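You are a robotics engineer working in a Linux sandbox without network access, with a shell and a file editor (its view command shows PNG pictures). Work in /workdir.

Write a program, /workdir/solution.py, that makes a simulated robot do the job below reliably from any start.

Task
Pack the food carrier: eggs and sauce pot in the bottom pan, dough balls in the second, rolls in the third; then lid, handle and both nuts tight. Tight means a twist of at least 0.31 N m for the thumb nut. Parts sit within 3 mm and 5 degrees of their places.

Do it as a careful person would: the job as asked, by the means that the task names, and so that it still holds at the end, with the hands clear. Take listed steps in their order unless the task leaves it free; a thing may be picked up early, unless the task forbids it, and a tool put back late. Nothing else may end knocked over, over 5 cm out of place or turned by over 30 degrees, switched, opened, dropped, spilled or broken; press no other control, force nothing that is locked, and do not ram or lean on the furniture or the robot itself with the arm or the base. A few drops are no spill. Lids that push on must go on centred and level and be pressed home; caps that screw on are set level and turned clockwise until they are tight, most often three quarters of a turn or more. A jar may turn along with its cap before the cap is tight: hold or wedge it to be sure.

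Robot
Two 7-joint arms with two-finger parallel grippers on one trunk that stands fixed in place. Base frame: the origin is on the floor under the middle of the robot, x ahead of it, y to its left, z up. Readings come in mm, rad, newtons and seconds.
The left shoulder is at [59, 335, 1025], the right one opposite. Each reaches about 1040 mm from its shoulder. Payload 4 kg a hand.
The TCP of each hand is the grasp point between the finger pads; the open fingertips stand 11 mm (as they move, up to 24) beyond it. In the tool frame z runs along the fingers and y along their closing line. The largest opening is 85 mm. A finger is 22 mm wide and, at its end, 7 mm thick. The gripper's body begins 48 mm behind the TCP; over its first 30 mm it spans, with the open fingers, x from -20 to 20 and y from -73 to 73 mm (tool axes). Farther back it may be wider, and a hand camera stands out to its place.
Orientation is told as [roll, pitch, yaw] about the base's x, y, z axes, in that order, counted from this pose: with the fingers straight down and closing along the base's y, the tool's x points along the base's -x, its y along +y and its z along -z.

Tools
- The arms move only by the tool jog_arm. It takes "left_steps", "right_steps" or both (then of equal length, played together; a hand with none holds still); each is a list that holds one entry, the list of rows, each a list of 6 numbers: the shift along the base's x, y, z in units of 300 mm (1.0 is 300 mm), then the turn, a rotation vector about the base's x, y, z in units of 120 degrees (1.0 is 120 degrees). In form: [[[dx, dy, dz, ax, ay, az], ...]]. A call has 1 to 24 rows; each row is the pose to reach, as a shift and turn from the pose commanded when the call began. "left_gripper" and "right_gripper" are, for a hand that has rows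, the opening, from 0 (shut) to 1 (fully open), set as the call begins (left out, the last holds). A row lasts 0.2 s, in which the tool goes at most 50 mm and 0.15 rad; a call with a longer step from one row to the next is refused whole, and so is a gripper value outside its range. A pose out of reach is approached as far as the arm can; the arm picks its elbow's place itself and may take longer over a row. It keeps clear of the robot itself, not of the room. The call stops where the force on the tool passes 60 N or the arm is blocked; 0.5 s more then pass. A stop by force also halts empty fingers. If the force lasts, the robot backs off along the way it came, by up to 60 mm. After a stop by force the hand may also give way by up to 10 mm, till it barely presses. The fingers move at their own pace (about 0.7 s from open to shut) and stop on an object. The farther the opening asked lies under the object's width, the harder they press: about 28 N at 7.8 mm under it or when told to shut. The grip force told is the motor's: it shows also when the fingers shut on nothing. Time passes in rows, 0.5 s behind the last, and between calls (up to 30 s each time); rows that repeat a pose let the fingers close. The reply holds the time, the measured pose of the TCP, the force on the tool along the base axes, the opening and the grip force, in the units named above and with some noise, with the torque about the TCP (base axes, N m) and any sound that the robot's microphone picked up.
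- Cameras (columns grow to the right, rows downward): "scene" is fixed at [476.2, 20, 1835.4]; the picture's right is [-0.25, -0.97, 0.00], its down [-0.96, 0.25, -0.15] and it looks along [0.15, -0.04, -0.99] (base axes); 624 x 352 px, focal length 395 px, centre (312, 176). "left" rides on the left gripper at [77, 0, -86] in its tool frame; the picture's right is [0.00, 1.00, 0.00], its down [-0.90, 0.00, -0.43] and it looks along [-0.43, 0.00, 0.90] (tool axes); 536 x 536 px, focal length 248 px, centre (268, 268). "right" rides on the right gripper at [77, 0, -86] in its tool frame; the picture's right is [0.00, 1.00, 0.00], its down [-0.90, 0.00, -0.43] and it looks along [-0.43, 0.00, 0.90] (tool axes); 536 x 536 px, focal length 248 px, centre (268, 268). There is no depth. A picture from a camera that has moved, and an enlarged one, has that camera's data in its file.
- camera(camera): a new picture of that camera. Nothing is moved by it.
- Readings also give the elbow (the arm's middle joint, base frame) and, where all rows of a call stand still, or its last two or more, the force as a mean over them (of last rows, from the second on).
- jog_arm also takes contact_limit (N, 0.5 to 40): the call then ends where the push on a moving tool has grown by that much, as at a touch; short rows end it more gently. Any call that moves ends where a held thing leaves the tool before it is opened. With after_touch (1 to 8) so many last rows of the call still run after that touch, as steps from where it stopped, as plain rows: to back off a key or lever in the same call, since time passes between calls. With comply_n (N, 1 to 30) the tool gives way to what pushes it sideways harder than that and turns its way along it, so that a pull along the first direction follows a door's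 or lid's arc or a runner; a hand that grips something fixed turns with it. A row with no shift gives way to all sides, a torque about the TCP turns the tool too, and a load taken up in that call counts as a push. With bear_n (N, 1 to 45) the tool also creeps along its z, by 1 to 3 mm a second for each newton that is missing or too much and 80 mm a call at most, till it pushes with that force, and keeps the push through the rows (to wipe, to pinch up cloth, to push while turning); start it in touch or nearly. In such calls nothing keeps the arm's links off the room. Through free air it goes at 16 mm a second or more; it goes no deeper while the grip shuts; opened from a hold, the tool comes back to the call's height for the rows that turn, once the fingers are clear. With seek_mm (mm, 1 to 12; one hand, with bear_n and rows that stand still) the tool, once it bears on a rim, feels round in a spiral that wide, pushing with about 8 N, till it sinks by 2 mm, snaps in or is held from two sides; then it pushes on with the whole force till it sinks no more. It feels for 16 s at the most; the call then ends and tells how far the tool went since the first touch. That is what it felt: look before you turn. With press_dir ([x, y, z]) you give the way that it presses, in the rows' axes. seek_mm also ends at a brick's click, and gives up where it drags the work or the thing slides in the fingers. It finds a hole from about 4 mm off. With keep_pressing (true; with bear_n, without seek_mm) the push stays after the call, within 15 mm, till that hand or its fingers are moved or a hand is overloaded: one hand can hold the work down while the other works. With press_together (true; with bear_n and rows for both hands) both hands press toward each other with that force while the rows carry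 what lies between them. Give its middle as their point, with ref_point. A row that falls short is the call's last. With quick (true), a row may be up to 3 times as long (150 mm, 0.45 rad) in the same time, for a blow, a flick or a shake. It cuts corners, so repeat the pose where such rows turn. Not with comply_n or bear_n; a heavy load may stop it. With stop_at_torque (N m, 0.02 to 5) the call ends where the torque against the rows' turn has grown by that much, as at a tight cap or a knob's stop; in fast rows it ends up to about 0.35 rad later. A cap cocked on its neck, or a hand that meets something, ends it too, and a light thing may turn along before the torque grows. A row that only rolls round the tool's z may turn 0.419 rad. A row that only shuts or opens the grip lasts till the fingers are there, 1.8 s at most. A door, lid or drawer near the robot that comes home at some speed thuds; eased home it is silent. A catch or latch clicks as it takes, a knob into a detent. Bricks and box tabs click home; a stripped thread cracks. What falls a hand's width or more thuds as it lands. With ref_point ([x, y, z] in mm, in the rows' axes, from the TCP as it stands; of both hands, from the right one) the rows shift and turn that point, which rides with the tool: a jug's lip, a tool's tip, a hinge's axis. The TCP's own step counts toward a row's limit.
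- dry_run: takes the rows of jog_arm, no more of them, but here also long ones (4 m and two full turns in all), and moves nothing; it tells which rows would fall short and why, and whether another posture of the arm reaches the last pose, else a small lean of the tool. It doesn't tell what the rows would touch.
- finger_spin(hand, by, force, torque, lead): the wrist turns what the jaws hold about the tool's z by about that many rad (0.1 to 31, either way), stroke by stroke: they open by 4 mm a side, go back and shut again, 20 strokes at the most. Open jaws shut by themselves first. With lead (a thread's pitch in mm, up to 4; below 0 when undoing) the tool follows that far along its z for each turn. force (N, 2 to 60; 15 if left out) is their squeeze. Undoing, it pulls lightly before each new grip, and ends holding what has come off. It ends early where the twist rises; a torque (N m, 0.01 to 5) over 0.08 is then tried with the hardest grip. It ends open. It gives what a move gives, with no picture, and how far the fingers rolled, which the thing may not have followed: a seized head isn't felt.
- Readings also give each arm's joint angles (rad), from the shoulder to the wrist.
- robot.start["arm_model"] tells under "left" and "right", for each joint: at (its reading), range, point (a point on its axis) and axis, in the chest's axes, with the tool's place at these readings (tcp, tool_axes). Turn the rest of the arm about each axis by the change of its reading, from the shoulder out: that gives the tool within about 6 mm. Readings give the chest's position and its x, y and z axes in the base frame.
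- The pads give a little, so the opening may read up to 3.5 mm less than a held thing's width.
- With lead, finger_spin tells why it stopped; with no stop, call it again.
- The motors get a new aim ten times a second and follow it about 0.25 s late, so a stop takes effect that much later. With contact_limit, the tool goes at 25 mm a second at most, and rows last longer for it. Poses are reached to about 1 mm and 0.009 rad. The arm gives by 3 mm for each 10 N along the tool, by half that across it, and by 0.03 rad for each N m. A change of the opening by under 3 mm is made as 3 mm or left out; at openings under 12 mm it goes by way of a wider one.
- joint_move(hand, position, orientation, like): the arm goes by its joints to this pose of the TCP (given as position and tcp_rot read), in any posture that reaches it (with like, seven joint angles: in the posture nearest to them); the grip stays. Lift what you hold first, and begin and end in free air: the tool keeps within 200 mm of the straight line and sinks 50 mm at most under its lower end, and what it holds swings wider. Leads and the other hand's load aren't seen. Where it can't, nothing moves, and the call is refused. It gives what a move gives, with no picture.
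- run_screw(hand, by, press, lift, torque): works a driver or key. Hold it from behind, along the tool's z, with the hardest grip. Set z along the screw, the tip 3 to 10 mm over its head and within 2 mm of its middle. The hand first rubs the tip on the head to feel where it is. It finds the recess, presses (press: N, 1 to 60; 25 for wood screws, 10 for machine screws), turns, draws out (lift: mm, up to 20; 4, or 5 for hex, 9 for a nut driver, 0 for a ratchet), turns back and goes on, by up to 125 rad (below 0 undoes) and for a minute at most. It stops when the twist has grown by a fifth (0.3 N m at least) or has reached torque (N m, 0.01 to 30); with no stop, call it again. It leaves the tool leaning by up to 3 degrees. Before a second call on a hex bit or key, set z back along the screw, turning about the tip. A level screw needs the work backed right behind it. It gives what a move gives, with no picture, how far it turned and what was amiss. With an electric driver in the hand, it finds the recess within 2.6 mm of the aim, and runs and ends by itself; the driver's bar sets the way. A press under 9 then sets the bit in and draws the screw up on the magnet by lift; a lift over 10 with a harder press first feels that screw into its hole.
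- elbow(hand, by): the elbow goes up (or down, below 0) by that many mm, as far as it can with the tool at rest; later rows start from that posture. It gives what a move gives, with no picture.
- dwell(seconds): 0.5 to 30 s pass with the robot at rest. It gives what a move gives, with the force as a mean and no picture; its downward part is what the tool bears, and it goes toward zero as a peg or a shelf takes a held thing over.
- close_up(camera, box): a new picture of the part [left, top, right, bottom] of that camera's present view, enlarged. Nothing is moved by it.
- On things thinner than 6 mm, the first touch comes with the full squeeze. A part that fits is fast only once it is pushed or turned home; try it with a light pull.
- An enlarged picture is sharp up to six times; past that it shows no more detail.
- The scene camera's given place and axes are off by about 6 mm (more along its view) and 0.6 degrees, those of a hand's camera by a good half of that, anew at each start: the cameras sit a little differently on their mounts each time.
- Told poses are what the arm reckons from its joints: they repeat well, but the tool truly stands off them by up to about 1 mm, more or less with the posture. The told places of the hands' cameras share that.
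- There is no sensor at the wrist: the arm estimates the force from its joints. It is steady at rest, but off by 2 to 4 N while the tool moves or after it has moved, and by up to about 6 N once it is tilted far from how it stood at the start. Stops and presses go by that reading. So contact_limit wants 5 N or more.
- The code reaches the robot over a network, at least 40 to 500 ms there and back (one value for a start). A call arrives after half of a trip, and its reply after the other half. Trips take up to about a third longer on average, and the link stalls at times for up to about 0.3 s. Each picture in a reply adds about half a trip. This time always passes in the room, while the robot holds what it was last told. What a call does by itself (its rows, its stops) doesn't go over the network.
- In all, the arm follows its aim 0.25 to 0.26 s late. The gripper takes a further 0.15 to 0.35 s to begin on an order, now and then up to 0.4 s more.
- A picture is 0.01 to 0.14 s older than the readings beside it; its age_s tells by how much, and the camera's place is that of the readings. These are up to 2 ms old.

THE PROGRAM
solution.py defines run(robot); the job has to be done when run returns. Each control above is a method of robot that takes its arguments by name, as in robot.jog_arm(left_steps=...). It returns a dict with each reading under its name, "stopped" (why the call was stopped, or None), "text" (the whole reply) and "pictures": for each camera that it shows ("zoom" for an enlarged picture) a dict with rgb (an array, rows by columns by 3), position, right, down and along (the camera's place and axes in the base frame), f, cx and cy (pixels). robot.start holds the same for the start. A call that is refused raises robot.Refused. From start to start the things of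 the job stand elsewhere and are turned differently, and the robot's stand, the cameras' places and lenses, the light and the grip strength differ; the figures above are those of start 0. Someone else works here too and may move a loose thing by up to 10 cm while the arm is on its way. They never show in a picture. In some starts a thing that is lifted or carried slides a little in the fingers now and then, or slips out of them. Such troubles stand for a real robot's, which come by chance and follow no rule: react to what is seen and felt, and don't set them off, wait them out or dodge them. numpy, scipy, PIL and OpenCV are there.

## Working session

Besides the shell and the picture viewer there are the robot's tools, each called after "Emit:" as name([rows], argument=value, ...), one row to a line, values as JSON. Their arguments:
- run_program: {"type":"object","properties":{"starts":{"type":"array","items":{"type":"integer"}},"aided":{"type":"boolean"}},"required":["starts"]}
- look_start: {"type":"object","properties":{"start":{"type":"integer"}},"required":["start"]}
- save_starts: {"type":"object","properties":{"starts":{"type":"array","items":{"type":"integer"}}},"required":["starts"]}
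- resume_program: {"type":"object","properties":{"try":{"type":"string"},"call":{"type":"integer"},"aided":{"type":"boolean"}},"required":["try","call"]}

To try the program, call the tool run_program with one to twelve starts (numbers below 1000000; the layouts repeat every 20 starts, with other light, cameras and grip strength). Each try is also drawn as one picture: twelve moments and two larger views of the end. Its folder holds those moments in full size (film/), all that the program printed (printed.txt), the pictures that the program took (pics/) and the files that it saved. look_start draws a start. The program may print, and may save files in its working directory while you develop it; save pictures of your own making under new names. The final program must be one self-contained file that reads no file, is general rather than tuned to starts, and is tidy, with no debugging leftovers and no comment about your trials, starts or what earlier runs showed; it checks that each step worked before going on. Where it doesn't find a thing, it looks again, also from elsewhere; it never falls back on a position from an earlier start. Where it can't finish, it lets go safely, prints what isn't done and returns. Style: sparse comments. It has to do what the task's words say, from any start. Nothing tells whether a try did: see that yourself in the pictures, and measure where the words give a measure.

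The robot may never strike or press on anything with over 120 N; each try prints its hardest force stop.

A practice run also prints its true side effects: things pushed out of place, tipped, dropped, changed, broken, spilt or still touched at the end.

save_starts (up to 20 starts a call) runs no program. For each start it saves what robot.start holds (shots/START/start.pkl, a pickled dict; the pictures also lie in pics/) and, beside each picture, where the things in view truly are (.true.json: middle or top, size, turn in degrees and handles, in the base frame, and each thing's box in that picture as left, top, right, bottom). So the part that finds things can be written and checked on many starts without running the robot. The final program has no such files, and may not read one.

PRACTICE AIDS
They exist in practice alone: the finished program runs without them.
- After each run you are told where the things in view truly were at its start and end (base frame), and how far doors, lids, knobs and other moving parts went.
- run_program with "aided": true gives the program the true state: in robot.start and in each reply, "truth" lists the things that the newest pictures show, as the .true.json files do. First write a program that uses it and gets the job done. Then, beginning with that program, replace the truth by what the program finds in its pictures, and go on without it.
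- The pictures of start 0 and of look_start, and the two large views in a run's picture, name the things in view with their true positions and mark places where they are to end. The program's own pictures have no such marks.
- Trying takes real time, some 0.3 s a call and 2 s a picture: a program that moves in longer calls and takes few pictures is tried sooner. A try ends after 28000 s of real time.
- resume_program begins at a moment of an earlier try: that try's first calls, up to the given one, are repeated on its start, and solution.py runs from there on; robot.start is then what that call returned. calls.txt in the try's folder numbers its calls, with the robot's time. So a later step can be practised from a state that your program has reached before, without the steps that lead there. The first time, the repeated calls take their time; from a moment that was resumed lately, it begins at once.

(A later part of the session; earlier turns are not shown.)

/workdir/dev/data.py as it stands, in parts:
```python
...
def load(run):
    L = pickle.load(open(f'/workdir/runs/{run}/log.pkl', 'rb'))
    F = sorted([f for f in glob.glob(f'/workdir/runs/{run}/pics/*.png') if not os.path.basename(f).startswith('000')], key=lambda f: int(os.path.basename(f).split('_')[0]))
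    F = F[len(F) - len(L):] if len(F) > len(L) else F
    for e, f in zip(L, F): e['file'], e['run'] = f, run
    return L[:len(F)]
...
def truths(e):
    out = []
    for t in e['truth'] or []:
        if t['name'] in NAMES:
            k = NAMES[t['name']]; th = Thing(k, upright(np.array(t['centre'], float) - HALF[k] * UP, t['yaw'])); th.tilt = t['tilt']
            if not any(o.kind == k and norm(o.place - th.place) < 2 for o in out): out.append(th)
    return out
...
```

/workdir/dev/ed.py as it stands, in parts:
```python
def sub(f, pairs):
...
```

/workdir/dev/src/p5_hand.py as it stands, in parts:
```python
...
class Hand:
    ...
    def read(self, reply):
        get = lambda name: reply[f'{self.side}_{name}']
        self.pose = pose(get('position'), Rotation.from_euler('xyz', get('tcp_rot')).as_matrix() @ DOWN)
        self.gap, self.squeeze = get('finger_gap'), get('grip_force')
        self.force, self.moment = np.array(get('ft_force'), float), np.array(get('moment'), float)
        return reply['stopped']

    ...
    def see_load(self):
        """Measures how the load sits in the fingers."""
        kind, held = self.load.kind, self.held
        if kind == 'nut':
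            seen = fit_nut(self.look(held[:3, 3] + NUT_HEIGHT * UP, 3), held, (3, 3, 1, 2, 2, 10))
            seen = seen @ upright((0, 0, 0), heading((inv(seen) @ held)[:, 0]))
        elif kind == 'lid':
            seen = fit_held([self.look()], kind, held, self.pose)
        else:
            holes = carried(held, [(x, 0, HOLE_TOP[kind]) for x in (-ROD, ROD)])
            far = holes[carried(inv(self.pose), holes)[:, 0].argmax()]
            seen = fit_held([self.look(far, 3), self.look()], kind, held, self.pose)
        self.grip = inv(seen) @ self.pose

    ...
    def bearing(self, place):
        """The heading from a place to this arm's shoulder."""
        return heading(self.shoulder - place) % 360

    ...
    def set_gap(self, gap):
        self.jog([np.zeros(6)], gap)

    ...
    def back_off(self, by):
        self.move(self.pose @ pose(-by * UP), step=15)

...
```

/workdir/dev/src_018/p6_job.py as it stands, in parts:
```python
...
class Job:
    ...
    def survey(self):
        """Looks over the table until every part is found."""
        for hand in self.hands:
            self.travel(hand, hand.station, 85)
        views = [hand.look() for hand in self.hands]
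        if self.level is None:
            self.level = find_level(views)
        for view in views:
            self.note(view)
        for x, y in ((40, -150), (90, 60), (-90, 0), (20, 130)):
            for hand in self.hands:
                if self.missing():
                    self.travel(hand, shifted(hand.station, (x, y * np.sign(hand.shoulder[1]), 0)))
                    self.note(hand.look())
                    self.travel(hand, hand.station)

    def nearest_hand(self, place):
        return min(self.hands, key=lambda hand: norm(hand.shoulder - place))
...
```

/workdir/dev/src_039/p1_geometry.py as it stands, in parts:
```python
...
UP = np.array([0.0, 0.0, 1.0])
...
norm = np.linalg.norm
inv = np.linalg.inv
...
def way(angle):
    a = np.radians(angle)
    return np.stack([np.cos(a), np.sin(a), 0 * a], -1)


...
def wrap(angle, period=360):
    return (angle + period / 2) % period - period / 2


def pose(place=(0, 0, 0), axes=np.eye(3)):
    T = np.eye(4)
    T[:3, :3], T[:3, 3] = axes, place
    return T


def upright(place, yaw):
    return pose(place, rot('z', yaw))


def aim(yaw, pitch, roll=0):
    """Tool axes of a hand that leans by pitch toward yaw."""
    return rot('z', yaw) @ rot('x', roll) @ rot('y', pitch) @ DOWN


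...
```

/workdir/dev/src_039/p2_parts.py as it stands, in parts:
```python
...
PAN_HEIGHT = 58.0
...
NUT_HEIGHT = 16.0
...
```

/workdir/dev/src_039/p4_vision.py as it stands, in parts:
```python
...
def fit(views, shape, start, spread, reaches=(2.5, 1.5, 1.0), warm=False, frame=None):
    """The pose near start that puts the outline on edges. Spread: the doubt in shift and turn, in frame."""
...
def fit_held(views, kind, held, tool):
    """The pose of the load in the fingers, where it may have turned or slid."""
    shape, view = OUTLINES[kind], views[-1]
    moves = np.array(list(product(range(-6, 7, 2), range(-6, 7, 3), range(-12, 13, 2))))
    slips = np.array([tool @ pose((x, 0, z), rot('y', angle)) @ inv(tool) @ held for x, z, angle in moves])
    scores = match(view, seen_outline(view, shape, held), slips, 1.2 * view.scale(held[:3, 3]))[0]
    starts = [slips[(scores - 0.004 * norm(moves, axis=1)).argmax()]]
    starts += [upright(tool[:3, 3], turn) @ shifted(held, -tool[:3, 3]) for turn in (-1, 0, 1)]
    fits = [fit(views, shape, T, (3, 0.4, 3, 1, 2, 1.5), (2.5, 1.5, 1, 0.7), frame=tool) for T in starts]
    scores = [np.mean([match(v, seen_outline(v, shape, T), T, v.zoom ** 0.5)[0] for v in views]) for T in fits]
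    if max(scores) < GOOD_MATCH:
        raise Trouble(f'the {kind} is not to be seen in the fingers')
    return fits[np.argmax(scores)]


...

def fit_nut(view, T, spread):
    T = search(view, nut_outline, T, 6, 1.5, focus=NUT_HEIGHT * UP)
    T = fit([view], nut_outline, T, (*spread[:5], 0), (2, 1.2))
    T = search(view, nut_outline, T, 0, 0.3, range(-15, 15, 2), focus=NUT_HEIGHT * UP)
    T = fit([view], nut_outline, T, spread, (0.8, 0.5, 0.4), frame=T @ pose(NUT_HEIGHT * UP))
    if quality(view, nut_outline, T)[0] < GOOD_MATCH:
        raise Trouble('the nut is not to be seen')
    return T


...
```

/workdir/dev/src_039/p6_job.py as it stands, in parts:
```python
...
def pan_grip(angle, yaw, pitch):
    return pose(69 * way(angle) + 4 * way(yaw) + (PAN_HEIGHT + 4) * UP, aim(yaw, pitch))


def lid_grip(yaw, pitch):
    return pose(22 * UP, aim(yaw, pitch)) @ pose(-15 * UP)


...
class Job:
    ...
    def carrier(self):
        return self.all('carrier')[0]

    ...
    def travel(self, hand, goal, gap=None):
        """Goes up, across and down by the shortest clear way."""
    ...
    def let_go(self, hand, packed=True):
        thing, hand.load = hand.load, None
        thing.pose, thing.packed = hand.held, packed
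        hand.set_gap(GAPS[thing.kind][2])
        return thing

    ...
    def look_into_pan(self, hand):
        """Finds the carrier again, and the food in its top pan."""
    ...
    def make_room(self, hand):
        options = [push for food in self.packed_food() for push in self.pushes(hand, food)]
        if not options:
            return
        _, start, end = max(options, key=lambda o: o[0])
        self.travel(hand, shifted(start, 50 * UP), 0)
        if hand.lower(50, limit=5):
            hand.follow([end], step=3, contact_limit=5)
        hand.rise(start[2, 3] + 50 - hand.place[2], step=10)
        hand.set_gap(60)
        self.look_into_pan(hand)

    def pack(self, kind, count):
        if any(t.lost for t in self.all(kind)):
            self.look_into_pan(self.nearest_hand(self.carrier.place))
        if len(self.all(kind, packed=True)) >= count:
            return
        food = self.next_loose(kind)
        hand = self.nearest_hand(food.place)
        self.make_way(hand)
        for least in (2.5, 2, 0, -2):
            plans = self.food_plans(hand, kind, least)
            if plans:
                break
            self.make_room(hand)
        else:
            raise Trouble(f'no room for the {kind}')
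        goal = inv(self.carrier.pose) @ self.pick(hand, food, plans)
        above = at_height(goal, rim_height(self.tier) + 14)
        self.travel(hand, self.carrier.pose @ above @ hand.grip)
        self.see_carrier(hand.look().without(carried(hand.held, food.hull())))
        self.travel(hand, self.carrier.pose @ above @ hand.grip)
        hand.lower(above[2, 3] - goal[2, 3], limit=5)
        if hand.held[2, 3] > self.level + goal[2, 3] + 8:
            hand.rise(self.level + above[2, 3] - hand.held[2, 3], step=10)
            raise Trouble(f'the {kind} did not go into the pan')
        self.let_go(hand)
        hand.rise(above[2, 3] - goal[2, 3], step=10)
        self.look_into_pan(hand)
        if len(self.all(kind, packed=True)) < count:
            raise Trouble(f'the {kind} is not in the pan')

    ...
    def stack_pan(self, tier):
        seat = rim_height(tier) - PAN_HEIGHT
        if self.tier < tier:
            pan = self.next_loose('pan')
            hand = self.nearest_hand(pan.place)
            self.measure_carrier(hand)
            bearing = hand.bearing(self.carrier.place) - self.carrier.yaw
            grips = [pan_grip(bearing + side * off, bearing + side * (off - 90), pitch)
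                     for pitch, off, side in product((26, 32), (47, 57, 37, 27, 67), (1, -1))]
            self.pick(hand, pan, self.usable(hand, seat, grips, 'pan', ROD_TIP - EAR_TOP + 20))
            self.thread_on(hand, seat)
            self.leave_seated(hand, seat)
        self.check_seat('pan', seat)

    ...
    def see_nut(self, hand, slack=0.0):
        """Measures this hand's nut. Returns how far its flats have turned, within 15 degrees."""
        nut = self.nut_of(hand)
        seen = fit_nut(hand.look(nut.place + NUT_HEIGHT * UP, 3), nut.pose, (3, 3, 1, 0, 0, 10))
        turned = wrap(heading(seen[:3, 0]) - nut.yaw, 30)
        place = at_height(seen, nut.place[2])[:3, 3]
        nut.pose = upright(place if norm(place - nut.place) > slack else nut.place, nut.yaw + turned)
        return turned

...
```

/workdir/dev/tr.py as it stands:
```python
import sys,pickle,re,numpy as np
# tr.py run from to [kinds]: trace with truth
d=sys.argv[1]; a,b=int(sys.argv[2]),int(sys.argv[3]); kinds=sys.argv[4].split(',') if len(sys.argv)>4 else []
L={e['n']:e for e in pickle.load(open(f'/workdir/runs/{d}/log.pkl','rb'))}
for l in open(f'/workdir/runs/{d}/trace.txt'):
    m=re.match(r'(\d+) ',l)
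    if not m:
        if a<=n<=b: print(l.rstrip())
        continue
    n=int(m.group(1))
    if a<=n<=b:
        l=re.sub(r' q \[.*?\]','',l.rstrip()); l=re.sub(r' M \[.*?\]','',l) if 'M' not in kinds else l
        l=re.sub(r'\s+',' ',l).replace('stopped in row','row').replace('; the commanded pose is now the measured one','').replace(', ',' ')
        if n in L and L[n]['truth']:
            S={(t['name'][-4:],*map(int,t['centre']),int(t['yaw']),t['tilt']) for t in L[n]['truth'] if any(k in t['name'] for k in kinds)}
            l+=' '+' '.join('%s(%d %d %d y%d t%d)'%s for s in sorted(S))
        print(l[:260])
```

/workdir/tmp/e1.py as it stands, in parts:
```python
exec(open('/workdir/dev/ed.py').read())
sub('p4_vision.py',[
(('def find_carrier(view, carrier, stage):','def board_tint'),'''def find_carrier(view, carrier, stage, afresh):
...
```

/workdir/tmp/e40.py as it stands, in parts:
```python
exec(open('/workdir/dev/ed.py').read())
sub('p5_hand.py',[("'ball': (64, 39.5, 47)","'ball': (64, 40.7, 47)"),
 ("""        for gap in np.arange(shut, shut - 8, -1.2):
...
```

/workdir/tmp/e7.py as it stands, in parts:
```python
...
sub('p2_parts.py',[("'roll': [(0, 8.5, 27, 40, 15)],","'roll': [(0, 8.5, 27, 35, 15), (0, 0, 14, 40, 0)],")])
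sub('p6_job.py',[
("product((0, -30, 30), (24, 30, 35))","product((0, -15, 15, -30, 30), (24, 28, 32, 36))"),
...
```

```bash
cd /workdir; python3 dev/tr.py 040_start213 383 401 "nut" | sed 's/start_nut\///; s/nut(789 123 942 y-87 t0)//' | cut -c1-200; cat > tmp/n1.py <<'EOF'
exec(open('/workdir/dev/data.py').read())
runs=[os.path.basename(d) for p in ('025','027','033','040') for d in sorted(glob.glob(f'/workdir/runs/{p}_*'))]
for run in runs:
    L=pickle.load(open(f'/workdir/runs/{run}/log.pkl','rb')); s={'left':[],'right':[]}
    for i,e in enumerate(L):
        if e['load']=='nut' and e['truth']:
            held=e['tool']@inv(e['grip'])
            tr=min([t for t in truths(e) if t.kind=='nut'],key=lambda t:norm(t.place-held[:3,3]))
            g=e['grip']
            s[e['side']].append(f"t{tr.tilt}({np.degrees(np.arcsin(g[2,1])):.1f},{np.degrees(np.arccos(-g[2,2]))-30:.1f})")
    print(run[-8:],' '.join(s['left'][:6]),'|',' '.join(s['right'][:9]))
EOF
python3 tmp/n1.py | sed 's/t\([0-9]\)(-\?0.0,-\?0.0)/t\1/g'
```

```text
383 541.0 jog r pick/rise 3 p [608.2 68.7 784.8] [ 0.1 30. -134.4] F [0.0 0.7 -2.2] gap 29.9 26.0
384 545.2 jog r travel 17 p [781.4 -46.7 996.6] [ -0.3 30.4 -158.5] F [0.4 -0.2 -3.5] gap 29.9 26.4
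385 None close_up right line_up/see_load/look  nut(789 -44 978 y-114 t1)  
386 547.2 jog r line_up/settle 6 p [782.1 -46.8 981.7] [ -1. 30.6 -158.9] F [-0.1 1.2 -1.5] gap 29.9 25.6
387 548.9 jog r line_up/settle 5 p [781.2 -47.0 981.5] [ -1. 30.6 -158.9] F [0.4 -0.6 -1.3] gap 29.9 25.7
388 550.5 jog r line_up/settle 5 p [781.7 -46.6 981.1] [ -1. 30.6 -158.9] F [-0.3 -1.7 -3.0] gap 29.9 25.7
389 None close_up right line_up/see_load/look  nut(789 -43 963 y-114 t1)  
390 None close_up right line_up/see_load/look  nut(789 -43 963 y-114 t1)  
391 552.7 jog r line_up/settle 5 p [781.3 -46.9 982.0] [ -1.8 30.8 -159.3] F [-0.4 0.0 -2.6] gap 29.9 25.7
392 554.3 jog r line_up/settle 5 p [781.7 -47.3 981.3] [ -1.5 30.3 -159.1] F [0.5 -1.2 -2.3] gap 29.9 26.6
393 555.9 jog r line_up/settle 5 p [781.8 -46.5 981.7] [ -2. 30.1 -159.4] F [1.1 1.3 -2.2] gap 29.9 25.3
394 557.5 jog r line_up/settle 5 p [781.5 -47.5 981.5] [ -1.5 30.3 -159.2] F [-1.0 -1.0 -2.7] gap 29.9 25.8
395 None close_up right line_up/see_load/look  nut(789 -44 963 y-114 t1)  
396 None close_up right line_up/see_load/look  nut(789 -44 963 y-114 t1)  
397 559.7 jog r line_up/settle 5 p [781.4 -46.7 981.6] [ -2.2 31.2 -159.5] F [0.1 1.0 -2.1] gap 29.9 26.0
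398 561.3 jog r line_up/settle 5 p [782.4 -47.2 981.0] [ -2.4 30.5 -159.6] F [0.5 0.5 -2.1] gap 29.9 25.4
399 562.9 jog r line_up/settle 5 p [782.0 -46.9 981.1] [ -1.9 30.7 -159.3] F [-0.1 0.5 -1.6] gap 29.9 25.5
400 None close_up right line_up/see_load/look    nut(790 -43 963 y-114 t1)
401 565.2 jog r lower 12 p [782.5 -46.7 973.5] [ -1.9 30.6 -159.3] F [-0.4 1.1 -1.7] gap 29.9 25.6 STOP row 7 (right hand): the force on the tool changed by as much as was asked; the
5_start1 t1 t1(1.9,-0.5) | t0 t1(-0.5,-0.4) t1(0.1,-0.5) t0(-0.5,-0.3) t0(-1.0,-0.3) t1(-1.0,-0.8)
_start27 t0 t1(0.3,0.6) t1(0.8,0.8) t1(0.7,0.9) t1(2.1,0.6) t3(3.0,0.8) | t1 t1(-0.3,-0.5) t1(-0.8,-1.2) t2(-1.4,-0.8) t2(0.4,-1.8) t2(0.8,-2.0)
_start33  | 
_start48 t1 t2(0.9,-0.4) | t1 t1(-0.7,0.9) t1(-0.7,-0.1) t1(-0.9,0.3) t1(-2.0,0.8) t2(-1.9,0.9)
_start54 t0 t0(-0.2,0.5) | t1 t1(0.9,0.5)
5_start6 t1 t1(-0.7,0.4) t1(1.0,0.1) t2(1.3,0.1) t2(0.9,0.5) t1 | t1 t2(0.1,1.5)
_start70  | 
5_start9  | 
7_start1 t1 t1(0.7,-0.3) | t1 t1(-1.0,-0.3)
start201 t0 t1(0.8,-0.3) | t0 t1(-0.8,0.8) t1(-1.4,1.3) t1(-0.7,0.4) t1(-1.8,1.5) t2(-2.0,1.4)
start202 t1 t1(0.8,-0.7) t1(1.4,-1.1) t2(1.9,-1.1) | t1 t0(1.1,-0.4) t0(1.3,0.6) t1(1.7,0.9) t1(0.5,-0.3) t2(-0.3,-0.5)
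start203 t0 t1(0.5,0.7) t1(0.8,-0.5) t1(1.1,0.8) | t1 t1(0.9,0.0) t1(1.4,-0.4) t0(1.3,-0.1) t0(0.8,-0.3) t0(0.8,-0.4)
_start33  | 
_start70 t1 t1(0.1,-1.0) | t0 t1(-0.7,0.4)
start204 t1 t1(0.4,-0.2) | t1 t2(-1.2,1.3) t2(-0.9,1.6) t3(-1.5,1.6)
start205 t1 t2(1.3,-1.8) t2(1.7,-2.1) t3(2.1,-2.2) t3(1.5,-2.2) t3(0.9,-2.3) | t0 t2(-1.6,2.1) t2(0.1,1.4) t1(0.3,0.2) t1(-0.5,1.9) t3(-0.6,2.7)
start206 t0 t1(1.3,-0.7) t1(2.0,-1.2) t2(2.1,-1.0) t2(0.9,-1.4) t1(0.8,-0.7) | t0 t0(-0.4,-0.5)
start207 t0 t1(-0.3,1.0) | t0 t1(0.3,-0.4)
start208 t0 t3(1.7,-2.3) t3(0.7,-1.5) t2(1.2,-1.5) t2(0.5,-1.5) t1(0.1,-1.4) | t0 t1(-0.8,-0.7) t1(-1.4,-1.1) t3(-2.1,-1.3)
start209 t1 t1(0.7,0.3) t1(0.9,0.0) t1(0.7,0.1) t1(1.3,0.2) t1(1.2,-0.1) | t0 t1(-1.2,1.0) t1(-2.0,0.6) t1(-1.3,0.9)
start210 t1 t2(1.2,-1.4) | t0 t1(-0.7,0.1) t1(-1.2,-0.4) t0(-0.4,-0.0) t0(-1.0,-1.0) t1(-1.4,-0.7)
_start33 t1 t1(0.4,-0.8) | t0 t2(-0.6,-1.2) t2(-0.9,-0.5) t1(-1.3,-0.3) t1(-0.9,-0.9) t0(-0.9,-0.1)
start211 t0 t0(-0.2,0.3) t0(-1.3,-0.1) t1(-1.0,-0.0) t1(-0.2,0.5) t1(0.2,0.3) | t0 t1(0.0,-0.5) t1(0.3,-0.6) t1(0.1,-0.7)
start212 t0 t1(0.6,-1.1) t1(1.7,-2.1) t3(2.1,-1.9) t3(0.6,-1.9) t2(-0.1,-1.7) | t1 t0(0.6,0.2) t0(-0.1,0.1) t0(0.3,-0.1)
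start213 t1 t1(0.3,1.0) | t1 t1(-0.8,0.8) t1(-1.3,-0.5) t1(-1.5,0.4) t1(-1.3,1.7) t1(-1.8,0.8) t1(-2.1,1.4) t3(-2.6,1.8) t3(-1.7,0.8)
start214 t1 t1(0.4,-0.3) | t1 t2(-1.0,-1.5) t2(-1.6,-1.9) t2(-1.8,-1.6)
start215 t0 t2(1.1,-1.5) t2(1.7,-1.2) t2(1.7,-0.8) t2(2.4,-0.4) t3(2.5,-0.4) | t1 t1(0.7,0.5)
start216 t2 t3(2.1,-0.3) t3(0.9,0.0) t2(0.2,-0.1) t2(1.0,0.4) t2(1.7,-0.3) | t0 t2(-0.4,1.8) t2(-0.8,1.6) t2(-0.9,1.5) t2(-1.2,1.5) t2(-1.1,1.4) t2(-2.6,1.3) t3(-2.8,1.7) t3(-1.1,1.7)
start217 t1 t1(0.2,0.3) t1(0.3,-0.4) t1(0.4,0.6) | t1 t1(-1.0,-0.2)
start218 t1 t0(-1.0,0.2) t0(-0.5,-0.9) t1(-0.3,0.2) t1(-0.5,0.3) t0(-0.6,0.2) | t0 t0(0.1,0.2)
```

```bash
cd /workdir; cat > tmp/e41.py <<'EOF'
exec(open('/workdir/dev/ed.py').read())
sub('p6_job.py',[
("""    return pose(69 * way(angle) + 4 * way(yaw) + (PAN_HEIGHT + 4) * UP, aim(yaw, pitch))""",
 """    roll = 0.8 * np.sign(wrap(angle - yaw))
    return pose(67.3 * way(angle) + 6.4 * way(yaw) + (PAN_HEIGHT + 4) * UP, aim(yaw, pitch, roll))"""),
("""        hand.set_gap(60)
        self.look_into_pan(hand)""","""        self.travel(hand, hand.station)
        hand.set_gap(60)
        self.look_into_pan(hand)"""),
("""        bearing = hand.bearing(self.carrier.place) - self.carrier.yaw
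        grips = [lid_grip(bearing + turn, pitch) for pitch, turn in product((28, 33), (0, -15, 15))]""",
"""        bearing = hand.bearing(lid.place) - self.carrier.yaw
        grips = [lid_grip(bearing + turn, pitch) for turn, pitch in product((0, -15, 15, -30, 30), (28, 33))]"""),
("""                self.let_go(hand)
                return hand.back_off(50)""","""                # Let go, the nut slides down to where the thread takes it.
                self.let_go(hand).pose = upright(tip - NUT_HEIGHT * UP, nut.yaw)
                return hand.back_off(50)"""),
("nut.pose, (3, 3, 1, 0, 0, 10))","nut.pose)"),
])
sub('p5_hand.py',[("held, (3, 3, 1, 2, 2, 10))","held)")])
sub('p4_vision.py',[
("""def fit_nut(view, T, spread):""","""def fit_nut(view, T):"""),
("(*spread[:5], 0), (2, 1.2))","(3, 3, 1, 0, 0, 0), (2, 1.2))"),
("T, spread, (0.8, 0.5, 0.4), frame","T, (3, 3, 1, 0, 0, 10), (0.8, 0.5, 0.4), frame"),
("""    fits = [fit(views, shape, T, (3, 0.4, 3, 1, 2, 1.5), (2.5, 1.5, 1, 0.7), frame=tool) for T in starts]""",
"""    spread = (3, 0.15, 3, 0.4, 2, 0.7) if kind == 'pan' else (3, 0.4, 3, 1, 2, 1.5)
    fits = [fit(views, shape, T, spread, (2.5, 1.5, 1, 0.7), frame=tool) for T in starts]"""),
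])
EOF
python3 tmp/e41.py; grep -n "self.let_go(hand).pose" -B8 -A4 dev/src/p6_job.py
```

```text
517-        yaw = hand.bearing(tip)
518-        self.pick(hand, nut, [(upright(tip, yaw), nut_grip(0))])
519-        self.travel(hand, upright(tip + 20 * UP, yaw) @ hand.grip)
520-        for x, y in NEAR_MISSES:
521-            self.line_up(hand, upright(tip + (x, y, 5), yaw))
522-            hand.lower(5 + NUT_HEIGHT + 3, limit=5, step=2)
523-            if hand.held[2, 3] < tip[2] - 10:
524-                # Let go, the nut slides down to where the thread takes it.
525:                self.let_go(hand).pose = upright(tip - NUT_HEIGHT * UP, nut.yaw)
526-                return hand.back_off(50)
527-            hand.rise(8, step=4)
528-        raise Trouble('the nut does not go on its rod')
529-
```

```bash
cd /workdir; cat > tmp/e42.py <<'EOF'
exec(open('/workdir/dev/ed.py').read())
sub('p6_job.py',[
("""                # Let go, the nut slides down to where the thread takes it.
                self.let_go(hand).pose = upright(tip - NUT_HEIGHT * UP, nut.yaw)
""","""                self.let_go(hand)
                # The thread takes the nut once its top is level with the rod's.
                nut.pose = upright(tip - NUT_HEIGHT * UP, nut.yaw)
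""")])
EOF
python3 tmp/e42.py; dev/build.sh dev; python3 dev/lint.py; python3 dev/tr.py 040_start211 76 104 "stacking" | sed 's/stack_pan\///; s/pan(629 305 757 y-90 t0)//' | cut -c1-170;  python3 dev/tr.py 040_start217 238 262 "roll" | cut -c1-190
```

```text
1717 /workdir/solution.py
undefined {}
unused ['_', '__getattr__']
attrs set()
long []
76 None camera left pick/look    pan(799 305 757 y-90 t0)
77 135.4 jog l pick/travel 4 p [770.4 366.9 819.8] [ 0.1 26.3 -159. ] F [1.3 0.1 2.0] gap 23.9 0.0
78 None camera left pick/look    pan(799 305 757 y-90 t0)
79 136.3 jog l pick 1 p [770.8 367.6 819.7] [ -0.3 25.9 -159.3] F [0.9 -0.3 2.6] gap 23.9 0.1
80 138.3 jog l pick/lower 7 p [771.0 367.2 788.2] [ -0.3 25.9 -159.2] F [1.2 0.8 2.6] gap 23.9 0.1
81 139.6 jog l pick/take/set_gap 1 p [771.0 367.0 788.5] [ -0.5 25.8 -158.8] F [1.1 0.0 2.7] gap 4.8 26.1
82 141.0 jog l pick/rise 3 p [771.6 367.5 818.3] [ 0.2 25.8 -158.6] F [1.0 0.0 1.3] gap 0.0 22.5 STOP row 3 (left hand): the held thing left the tool; the commanded pose 
TROUBLE the pan slipped out
83 141.8 jog l free_hands/set_gap 1 p [771.6 367.5 818.3] [ 0.2 25.8 -158.6] F [0.9 -0.1 1.4] gap 0.0 22.8
84 142.5 jog r free_hands/set_gap 1 p [539.5 -267.3 1010.3] [ 0.1 25.5 179.9] F [1.3 0.4 -0.2] gap 47.1 0.1
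85 146.3 jog l survey/travel 11 p [539.8 268.1 1009.5] [ 0. 25.5 -179.9] F [1.8 0.5 1.6] gap 85.1 0.0
86 147.7 jog r survey/travel 2 p [540.6 -267.6 1010.1] [ 0.1 25.5 179.9] F [1.1 -0.3 -0.6] gap 85.1 0.1
87 None camera left survey/look    pan(794 306 757 y-95 t0)
88 None camera right survey/look    pan(794 306 757 y-95 t0)
89 151.2 jog l measure_carrier/view_from_above/travel 10 p [740.8 58.8 977.5] [ 0.1 25.5 157.9] F [0.6 -1.6 1.9] gap 85.1 0.1
90 None camera left measure_carrier/look    pan(794 306 757 y-95 t0)
91 None close_up left measure_carrier/look    pan(794 306 757 y-95 t0)
92 None close_up left measure_carrier/look    pan(794 306 757 y-95 t0)
93 155.3 jog l pick/travel 11 p [769.9 369.7 839.3] [ 0.1 26.1 -164. ] F [1.2 0.1 1.2] gap 23.7 0.2
94 None camera left pick/look    pan(794 306 757 y-95 t0)
95 156.9 jog l pick/travel 4 p [771.9 370.6 819.0] [ 0.1 26. -164.1] F [1.0 0.2 2.0] gap 23.7 0.1
96 None camera left pick/look    pan(794 306 757 y-95 t0)
97 157.8 jog l pick 1 p [771.4 370.1 819.0] [ -0.3 25.6 -163.8] F [1.6 0.4 1.2] gap 23.7 0.1
98 159.8 jog l pick/lower 7 p [771.9 370.3 789.4] [ -0.3 25.6 -163.8] F [1.0 0.5 2.0] gap 23.7 0.0
99 160.9 jog l pick/take/set_gap 1 p [771.3 370.2 789.6] [ -0.8 25.9 -164. ] F [0.5 -0.5 3.1] gap 4.8 25.8
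100 162.1 jog l pick/rise 3 p [771.7 371.5 819.6] [ -0.5 25.7 -163.7] F [0.8 0.1 0.0] gap 4.8 25.9
101 167.2 jog l thread_on/travel 21 p [760.2 101.6 990.6] [ 0. 26.3 -159.2] F [0.4 0.5 0.3] gap 4.8 25.8
102 None close_up left thread_on/line_up/see_load/look    pan(790 41 959 y-88 t1)
103 None camera left thread_on/line_up/see_load/look    pan(790 41 959 y-88 t1)
104 168.9 jog l thread_on/line_up/settle 4 p [760.8 100.4 983.2] [ -0.3 26.4 -160.5] F [1.5 0.8 0.6] gap 4.8 25.7
238 370.9 jog r pack/pick/travel 12 p [667.9 -346.3 826.4] [ -0.1 29.8 -179.4] F [2.7 1.2 -1.1] gap 85.3 0.0
239 None camera right pack/pick/look roll(674 -345 748 y-90 t0) roll(758 34 866 y-78 t0)
240 372.4 jog r pack/pick/travel 4 p [668.9 -345.4 790.9] [ -0.1 30. 179.1] F [2.3 2.4 -1.1] gap 85.3 0.0
241 None camera right pack/pick/look roll(674 -345 748 y-90 t0) roll(758 34 866 y-78 t0)
242 373.3 jog r pack/pick 1 p [667.3 -345.8 790.8] [ -0.1 30. 179.1] F [2.4 2.4 -0.1] gap 85.3 0.1
243 375.5 jog r pack/pick/lower 8 p [668.1 -345.4 755.4] [ -0.1 30. 179.1] F [2.9 0.6 -1.7] gap 85.3 0.0
244 376.8 jog r pack/pick/take/pinch/set_gap 1 p [667.9 -345.4 757.5] [ -0.1 30.1 178.6] F [1.9 1.5 0.7] gap 61.6 3.2
245 378.0 jog r pack/pick/take/pinch 3 p [668.0 -345.4 757.5] [ -0.1 30.1 178.6] F [2.1 1.5 0.6] gap 61.9 3.5
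246 379.2 jog r pack/pick/take/pinch 3 p [668.1 -345.4 757.5] [ -0.1 30.2 178.6] F [2.2 1.6 0.6] gap 61.9 3.5
247 381.1 jog r pack/pick/rise 3 p [667.6 -345.7 786.0] [ -0.1 30.1 178.6] F [3.1 2.3 -0.7] gap 60.1 0.0 STOP row 3 (right hand): the held thing left the tool; the commanded pose is now the
248 None camera right pack/pick/rise/holds/look roll(683 -344 748 y-90 t0) roll(758 34 866 y-78 t0)
TROUBLE the roll slipped out
249 381.9 jog l free_hands/set_gap 1 p [540.3 267.9 1010.5] [ 0.2 25.5 -179.8] F [-2.5 0.3 -1.4] gap 24.1 0.0
250 382.7 jog r free_hands/set_gap 1 p [667.5 -345.7 785.8] [ -0.1 30. 178.6] F [3.0 2.4 -0.7] gap 60.1 0.1
251 None camera right free_hands/holds/look roll(683 -344 748 y-90 t0) roll(758 34 866 y-78 t0)
252 384.3 jog l survey/travel 2 p [540.3 267.9 1010.5] [ 0.2 25.5 -179.8] F [-2.4 0.3 -1.3] gap 85.3 0.0
253 387.2 jog r survey/travel 9 p [539.7 -268.0 1010.6] [ -0.1 25.6 179.9] F [2.1 0.7 -0.3] gap 85.3 0.0
254 None camera left survey/look roll(683 -344 748 y-90 t0) roll(758 34 866 y-78 t0)
255 None camera right survey/look roll(683 -344 748 y-90 t0) roll(758 34 866 y-78 t0)
256 390.3 jog r pack/pick/travel 9 p [677.9 -344.6 827.0] [ 0.4 29.9 -179.5] F [3.1 0.7 0.2] gap 85.3 0.0
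257 None camera right pack/pick/look roll(683 -344 748 y-90 t0) roll(758 34 866 y-78 t0)
258 391.8 jog r pack/pick/travel 4 p [677.5 -344.3 790.0] [ -0.3 30. 178.6] F [1.3 2.0 -0.3] gap 85.3 0.0
259 None camera right pack/pick/look roll(683 -344 748 y-90 t0) roll(758 34 866 y-78 t0)
260 392.7 jog r pack/pick 1 p [677.6 -344.4 790.2] [ -0.3 30. 178.6] F [1.2 1.9 -0.3] gap 85.3 0.0
261 394.7 jog r pack/pick/lower 7 p [677.5 -343.9 755.0] [ -0.3 30. 178.6] F [2.3 0.3 -2.3] gap 85.3 0.2
262 396.1 jog r pack/pick/take/pinch/set_gap 1 p [677.6 -343.9 757.7] [ -0.4 30.1 178.6] F [1.4 1.6 1.9] gap 61.6 3.3
```

Emit:
run_program(starts=[213,214,219,220,221,222,223,224], aided=true)

```text
start 213: the program ran to its end; ended at 1045 s after 633 calls; force stops 0; side effects: none; picture: runs/041_start213/film.png
truly, at the start (base frame, mm): stacking pan middle [629.0, 305.0, 757.0], turned -90.0 degrees; stacking pan middle [799.0, 305.0, 757.0], turned -90.0 degrees; boiled egg middle [594.0, -113.0, 748.0], turned -88.0 degrees; boiled egg middle [594.0, -198.0, 748.0], turned -88.0 degrees; sauce pot middle [594.0, -280.0, 747.0], turned -90.0 degrees; dough ball middle [678.0, -107.0, 745.0], turned -84.0 degrees; dough ball middle [678.0, -182.0, 745.0], turned -84.0 degrees; dough ball middle [678.0, -257.0, 745.0], turned -84.0 degrees; knotted roll middle [674.0, -345.0, 748.0], turned -90.0 degrees; knotted roll middle [764.0, -345.0, 748.0], turned -90.0 degrees; carrier lid middle [804.0, -175.0, 742.0], turned -90.0 degrees; carrier handle middle [744.0, 450.0, 763.0], turned 0.0 degrees; thumb nut middle [614.0, 140.0, 736.0], turned -90.0 degrees; thumb nut middle [614.0, 75.0, 736.0], turned -90.0 degrees; carrier parts board middle [714.0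, 40.0, 725.0], turned -90.0 degrees; bottom pan middle [789.0, 40.0, 839.0], turned -90.0 degrees
truly, at the end (base frame, mm): stacking pan middle [790.0, 40.0, 871.0], turned -91.0 degrees; stacking pan middle [790.0, 39.0, 818.0], turned -90.0 degrees; carrier lid middle [791.0, 41.0, 908.0], turned -92.0 degrees; carrier handle middle [789.0, 40.0, 937.0], turned -91.0 degrees; thumb nut middle [790.0, 122.0, 937.0], turned -88.0 degrees; thumb nut middle [789.0, -44.0, 937.0], turned -112.0 degrees; carrier parts board middle [714.0, 40.0, 725.0], turned -90.0 degrees; bottom pan middle [790.0, 39.0, 839.0], turned -91.0 degrees
eggs and sauce pot: the egg did not go into the pan [call 57]; trying again
The carrier is packed.
calls 633 time 1044.5 cpu 39

start 214: the program ran to its end; ended at 1044 s after 585 calls; force stops 0; side effects: none; picture: runs/041_start214/film.png
truly, at the start (base frame, mm): stacking pan middle [629.0, 305.0, 757.0], turned -90.0 degrees; stacking pan middle [799.0, 305.0, 757.0], turned -90.0 degrees; boiled egg middle [594.0, -113.0, 748.0], turned -88.0 degrees; boiled egg middle [594.0, -198.0, 748.0], turned -88.0 degrees; sauce pot middle [594.0, -280.0, 747.0], turned -90.0 degrees; dough ball middle [678.0, -107.0, 745.0], turned -84.0 degrees; dough ball middle [678.0, -182.0, 745.0], turned -84.0 degrees; dough ball middle [678.0, -257.0, 745.0], turned -84.0 degrees; knotted roll middle [674.0, -345.0, 748.0], turned -90.0 degrees; knotted roll middle [764.0, -345.0, 748.0], turned -90.0 degrees; carrier lid middle [804.0, -175.0, 742.0], turned -90.0 degrees; carrier handle middle [744.0, 450.0, 763.0], turned 0.0 degrees; thumb nut middle [614.0, 140.0, 736.0], turned -90.0 degrees; thumb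 nut middle [614.0, 75.0, 736.0], turned -90.0 degrees; carrier parts board middle [714.0, 40.0, 725.0], turned -90.0 degrees; bottom pan middle [789.0, 40.0, 839.0], turned -90.0 degrees
truly, at the end (base frame, mm): stacking pan middle [789.0, 39.0, 871.0], turned -90.0 degrees; stacking pan middle [790.0, 39.0, 818.0], turned -90.0 degrees; carrier lid middle [790.0, 39.0, 908.0], turned -94.0 degrees; carrier handle middle [790.0, 40.0, 937.0], turned -90.0 degrees; thumb nut middle [790.0, 122.0, 937.0], turned -88.0 degrees; thumb nut middle [788.0, -44.0, 937.0], turned -113.0 degrees; carrier parts board middle [714.0, 40.0, 725.0], turned -90.0 degrees; bottom pan middle [789.0, 39.0, 839.0], turned -90.0 degrees
The carrier is packed.
calls 585 time 1044.1 cpu 35

start 219: the program ran to its end; ended at 954 s after 606 calls; force stops 0; side effects: none; picture: runs/041_start219/film.png
truly, at the start (base frame, mm): stacking pan middle [629.0, 305.0, 757.0], turned -90.0 degrees; stacking pan middle [799.0, 305.0, 757.0], turned -90.0 degrees; boiled egg middle [594.0, -113.0, 748.0], turned -88.0 degrees; boiled egg middle [594.0, -198.0, 748.0], turned -88.0 degrees; sauce pot middle [594.0, -280.0, 747.0], turned -90.0 degrees; dough ball middle [678.0, -107.0, 745.0], turned -84.0 degrees; dough ball middle [678.0, -182.0, 745.0], turned -84.0 degrees; dough ball middle [678.0, -257.0, 745.0], turned -84.0 degrees; knotted roll middle [674.0, -345.0, 748.0], turned -90.0 degrees; knotted roll middle [764.0, -345.0, 748.0], turned -90.0 degrees; carrier lid middle [804.0, -175.0, 742.0], turned -90.0 degrees; carrier handle middle [744.0, 450.0, 763.0], turned 0.0 degrees; thumb nut middle [614.0, 140.0, 736.0], turned -90.0 degrees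; thumb nut middle [614.0, 75.0, 736.0], turned -90.0 degrees; carrier parts board middle [714.0, 40.0, 725.0], turned -90.0 degrees
truly, at the end (base frame, mm): stacking pan middle [789.0, 39.0, 871.0], turned -90.0 degrees; stacking pan middle [789.0, 39.0, 818.0], turned -90.0 degrees; carrier lid middle [790.0, 40.0, 908.0], turned -93.0 degrees; carrier handle middle [789.0, 40.0, 937.0], turned -91.0 degrees; thumb nut middle [790.0, 122.0, 937.0], turned -97.0 degrees; thumb nut middle [788.0, -44.0, 937.0], turned -117.0 degrees; carrier parts board middle [714.0, 40.0, 725.0], turned -90.0 degrees; bottom pan middle [789.0, 39.0, 839.0], turned -91.0 degrees
The carrier is packed.
calls 606 time 953.8 cpu 36

start 220: the program ran to its end; ended at 1019 s after 631 calls; force stops 0; side effects: none; picture: runs/041_start220/film.png
truly, at the start (base frame, mm): stacking pan middle [629.0, 305.0, 757.0], turned -90.0 degrees; stacking pan middle [799.0, 305.0, 757.0], turned -90.0 degrees; boiled egg middle [594.0, -113.0, 748.0], turned -88.0 degrees; boiled egg middle [594.0, -198.0, 748.0], turned -88.0 degrees; sauce pot middle [594.0, -280.0, 747.0], turned -90.0 degrees; dough ball middle [678.0, -107.0, 745.0], turned -84.0 degrees; dough ball middle [678.0, -182.0, 745.0], turned -84.0 degrees; dough ball middle [678.0, -257.0, 745.0], turned -84.0 degrees; knotted roll middle [674.0, -345.0, 748.0], turned -90.0 degrees; knotted roll middle [764.0, -345.0, 748.0], turned -90.0 degrees; carrier lid middle [804.0, -175.0, 742.0], turned -90.0 degrees; carrier handle middle [744.0, 450.0, 763.0], turned 0.0 degrees; thumb nut middle [614.0, 140.0, 736.0], turned -90.0 degrees; thumb nut middle [614.0, 75.0, 736.0], turned -90.0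 degrees; carrier parts board middle [714.0, 40.0, 725.0], turned -90.0 degrees; bottom pan middle [789.0, 40.0, 839.0], turned -90.0 degrees
truly, at the end (base frame, mm): stacking pan middle [790.0, 39.0, 871.0], turned -91.0 degrees; stacking pan middle [790.0, 39.0, 818.0], turned -91.0 degrees; carrier lid middle [790.0, 40.0, 908.0], turned -92.0 degrees; carrier handle middle [789.0, 40.0, 937.0], turned -91.0 degrees; thumb nut middle [790.0, 122.0, 937.0], turned -87.0 degrees; thumb nut middle [788.0, -44.0, 937.0], turned -122.0 degrees; carrier parts board middle [714.0, 40.0, 725.0], turned -90.0 degrees; bottom pan middle [789.0, 39.0, 839.0], turned -91.0 degrees
second pan: the pan slipped out [call 75]; trying again
The carrier is packed.
calls 631 time 1018.5 cpu 37

start 221: the program ran to its end; ended at 1214 s after 680 calls; force stops 0; side effects: none; picture: runs/041_start221/film.png
truly, at the start (base frame, mm): stacking pan middle [629.0, 305.0, 757.0], turned -90.0 degrees; stacking pan middle [799.0, 305.0, 757.0], turned -90.0 degrees; boiled egg middle [594.0, -113.0, 748.0], turned -88.0 degrees; boiled egg middle [594.0, -198.0, 748.0], turned -88.0 degrees; sauce pot middle [594.0, -280.0, 747.0], turned -90.0 degrees; dough ball middle [678.0, -107.0, 745.0], turned -84.0 degrees; dough ball middle [678.0, -182.0, 745.0], turned -84.0 degrees; dough ball middle [678.0, -257.0, 745.0], turned -84.0 degrees; knotted roll middle [674.0, -345.0, 748.0], turned -90.0 degrees; knotted roll middle [764.0, -345.0, 748.0], turned -90.0 degrees; carrier lid middle [804.0, -175.0, 742.0], turned -90.0 degrees; carrier handle middle [744.0, 450.0, 763.0], turned 0.0 degrees; thumb nut middle [614.0, 140.0, 736.0], turned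 -90.0 degrees; thumb nut middle [614.0, 75.0, 736.0], turned -90.0 degrees; carrier parts board middle [714.0, 40.0, 725.0], turned -90.0 degrees; bottom pan middle [789.0, 40.0, 839.0], turned -90.0 degrees
truly, at the end (base frame, mm): stacking pan middle [790.0, 40.0, 871.0], turned -90.0 degrees; stacking pan middle [790.0, 39.0, 818.0], turned -90.0 degrees; carrier lid middle [790.0, 41.0, 908.0], turned -91.0 degrees; carrier handle middle [790.0, 41.0, 937.0], turned -90.0 degrees; thumb nut middle [790.0, 123.0, 937.0], turned -88.0 degrees; thumb nut middle [789.0, -43.0, 937.0], turned -116.0 degrees; carrier parts board middle [714.0, 40.0, 725.0], turned -90.0 degrees; bottom pan middle [789.0, 40.0, 839.0], turned -90.0 degrees
eggs and sauce pot: the egg did not go into the pan [call 47]; trying again
The carrier is packed.
calls 680 time 1214.3 cpu 42

start 222: the program ran to its end; ended at 1016 s after 580 calls; force stops 0; side effects: none; picture: runs/041_start222/film.png
truly, at the start (base frame, mm): stacking pan middle [629.0, 305.0, 757.0], turned -90.0 degrees; stacking pan middle [799.0, 305.0, 757.0], turned -90.0 degrees; boiled egg middle [594.0, -113.0, 748.0], turned -88.0 degrees; boiled egg middle [594.0, -198.0, 748.0], turned -88.0 degrees; sauce pot middle [594.0, -280.0, 747.0], turned -90.0 degrees; dough ball middle [678.0, -107.0, 745.0], turned -84.0 degrees; dough ball middle [678.0, -182.0, 745.0], turned -84.0 degrees; dough ball middle [678.0, -257.0, 745.0], turned -84.0 degrees; knotted roll middle [674.0, -345.0, 748.0], turned -90.0 degrees; knotted roll middle [764.0, -345.0, 748.0], turned -90.0 degrees; carrier lid middle [804.0, -175.0, 742.0], turned -90.0 degrees; carrier handle middle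 [744.0, 450.0, 763.0], turned 0.0 degrees; thumb nut middle [614.0, 140.0, 736.0], turned -90.0 degrees; thumb nut middle [614.0, 75.0, 736.0], turned -90.0 degrees; carrier parts board middle [714.0, 40.0, 725.0], turned -90.0 degrees; bottom pan middle [789.0, 40.0, 839.0], turned -90.0 degrees
truly, at the end (base frame, mm): stacking pan middle [789.0, 39.0, 871.0], turned -90.0 degrees; stacking pan middle [790.0, 39.0, 818.0], turned -90.0 degrees; carrier lid middle [790.0, 39.0, 908.0], turned -92.0 degrees; carrier handle middle [789.0, 40.0, 937.0], turned -91.0 degrees; thumb nut middle [790.0, 122.0, 937.0], turned -88.0 degrees; thumb nut middle [789.0, -44.0, 937.0], turned -109.0 degrees; carrier parts board middle [714.0, 40.0, 725.0], turned -90.0 degrees; bottom pan middle [789.0, 39.0, 839.0], turned -90.0 degrees
The carrier is packed.
calls 580 time 1016.3 cpu 35

start 223: the program ran to its end; ended at 1014 s after 646 calls; force stops 0; side effects: none; picture: runs/041_start223/film.png
truly, at the start (base frame, mm): stacking pan middle [629.0, 305.0, 757.0], turned -90.0 degrees; stacking pan middle [799.0, 305.0, 757.0], turned -90.0 degrees; boiled egg middle [594.0, -113.0, 748.0], turned -88.0 degrees; boiled egg middle [594.0, -198.0, 748.0], turned -88.0 degrees; sauce pot middle [594.0, -280.0, 747.0], turned -90.0 degrees; dough ball middle [678.0, -107.0, 745.0], turned -84.0 degrees; dough ball middle [678.0, -182.0, 745.0], turned -84.0 degrees; dough ball middle [678.0, -257.0, 745.0], turned -84.0 degrees; knotted roll middle [674.0, -345.0, 748.0], turned -90.0 degrees; knotted roll middle [764.0, -345.0, 748.0], turned -90.0 degrees; carrier lid middle [804.0, -175.0, 742.0], turned -90.0 degrees; carrier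 handle middle [744.0, 450.0, 763.0], turned 0.0 degrees; thumb nut middle [614.0, 140.0, 736.0], turned -90.0 degrees; thumb nut middle [614.0, 75.0, 736.0], turned -90.0 degrees; carrier parts board middle [714.0, 40.0, 725.0], turned -90.0 degrees; bottom pan middle [789.0, 40.0, 839.0], turned -90.0 degrees
truly, at the end (base frame, mm): stacking pan middle [790.0, 39.0, 871.0], turned -91.0 degrees; stacking pan middle [790.0, 39.0, 818.0], turned -91.0 degrees; carrier lid middle [790.0, 40.0, 908.0], turned -93.0 degrees; carrier handle middle [790.0, 40.0, 937.0], turned -90.0 degrees; thumb nut middle [790.0, 122.0, 937.0], turned -101.0 degrees; thumb nut middle [789.0, -44.0, 937.0], turned -124.0 degrees; carrier parts board middle [714.0, 40.0, 725.0], turned -90.0 degrees; bottom pan middle [790.0, 39.0, 839.0], turned -91.0 degrees
dough balls: the ball slipped out [call 113]; trying again
The carrier is packed.
calls 646 time 1014.2 cpu 40

start 224: the program ran to its end; ended at 1037 s after 610 calls; force stops 0; side effects: none; picture: runs/041_start224/film.png
truly, at the start (base frame, mm): stacking pan middle [629.0, 305.0, 757.0], turned -90.0 degrees; stacking pan middle [799.0, 305.0, 757.0], turned -90.0 degrees; boiled egg middle [594.0, -113.0, 748.0], turned -88.0 degrees; boiled egg middle [594.0, -198.0, 748.0], turned -88.0 degrees; sauce pot middle [594.0, -280.0, 747.0], turned -90.0 degrees; dough ball middle [678.0, -107.0, 745.0], turned -84.0 degrees; dough ball middle [678.0, -182.0, 745.0], turned -84.0 degrees; dough ball middle [678.0, -257.0, 745.0], turned -84.0 degrees; knotted roll middle [674.0, -345.0, 748.0], turned -90.0 degrees; knotted roll middle [764.0, -345.0, 748.0], turned -90.0 degrees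; carrier lid middle [804.0, -175.0, 742.0], turned -90.0 degrees; carrier handle middle [744.0, 450.0, 763.0], turned 0.0 degrees; thumb nut middle [614.0, 140.0, 736.0], turned -90.0 degrees; thumb nut middle [614.0, 75.0, 736.0], turned -90.0 degrees; carrier parts board middle [714.0, 40.0, 725.0], turned -90.0 degrees
truly, at the end (base frame, mm): stacking pan middle [790.0, 40.0, 871.0], turned -90.0 degrees; stacking pan middle [790.0, 39.0, 818.0], turned -90.0 degrees; carrier lid middle [791.0, 40.0, 908.0], turned -90.0 degrees; carrier handle middle [789.0, 40.0, 937.0], turned -90.0 degrees; thumb nut middle [789.0, -43.0, 937.0], turned -45.0 degrees; thumb nut middle [789.0, 123.0, 937.0], turned -90.0 degrees; carrier parts board middle [714.0, 40.0, 725.0], turned -90.0 degrees; bottom pan middle [789.0, 40.0, 839.0], turned -90.0 degrees
nuts: the nut slipped out [call 311]; trying again
The carrier is packed.
calls 610 time 1036.5 cpu 37
```

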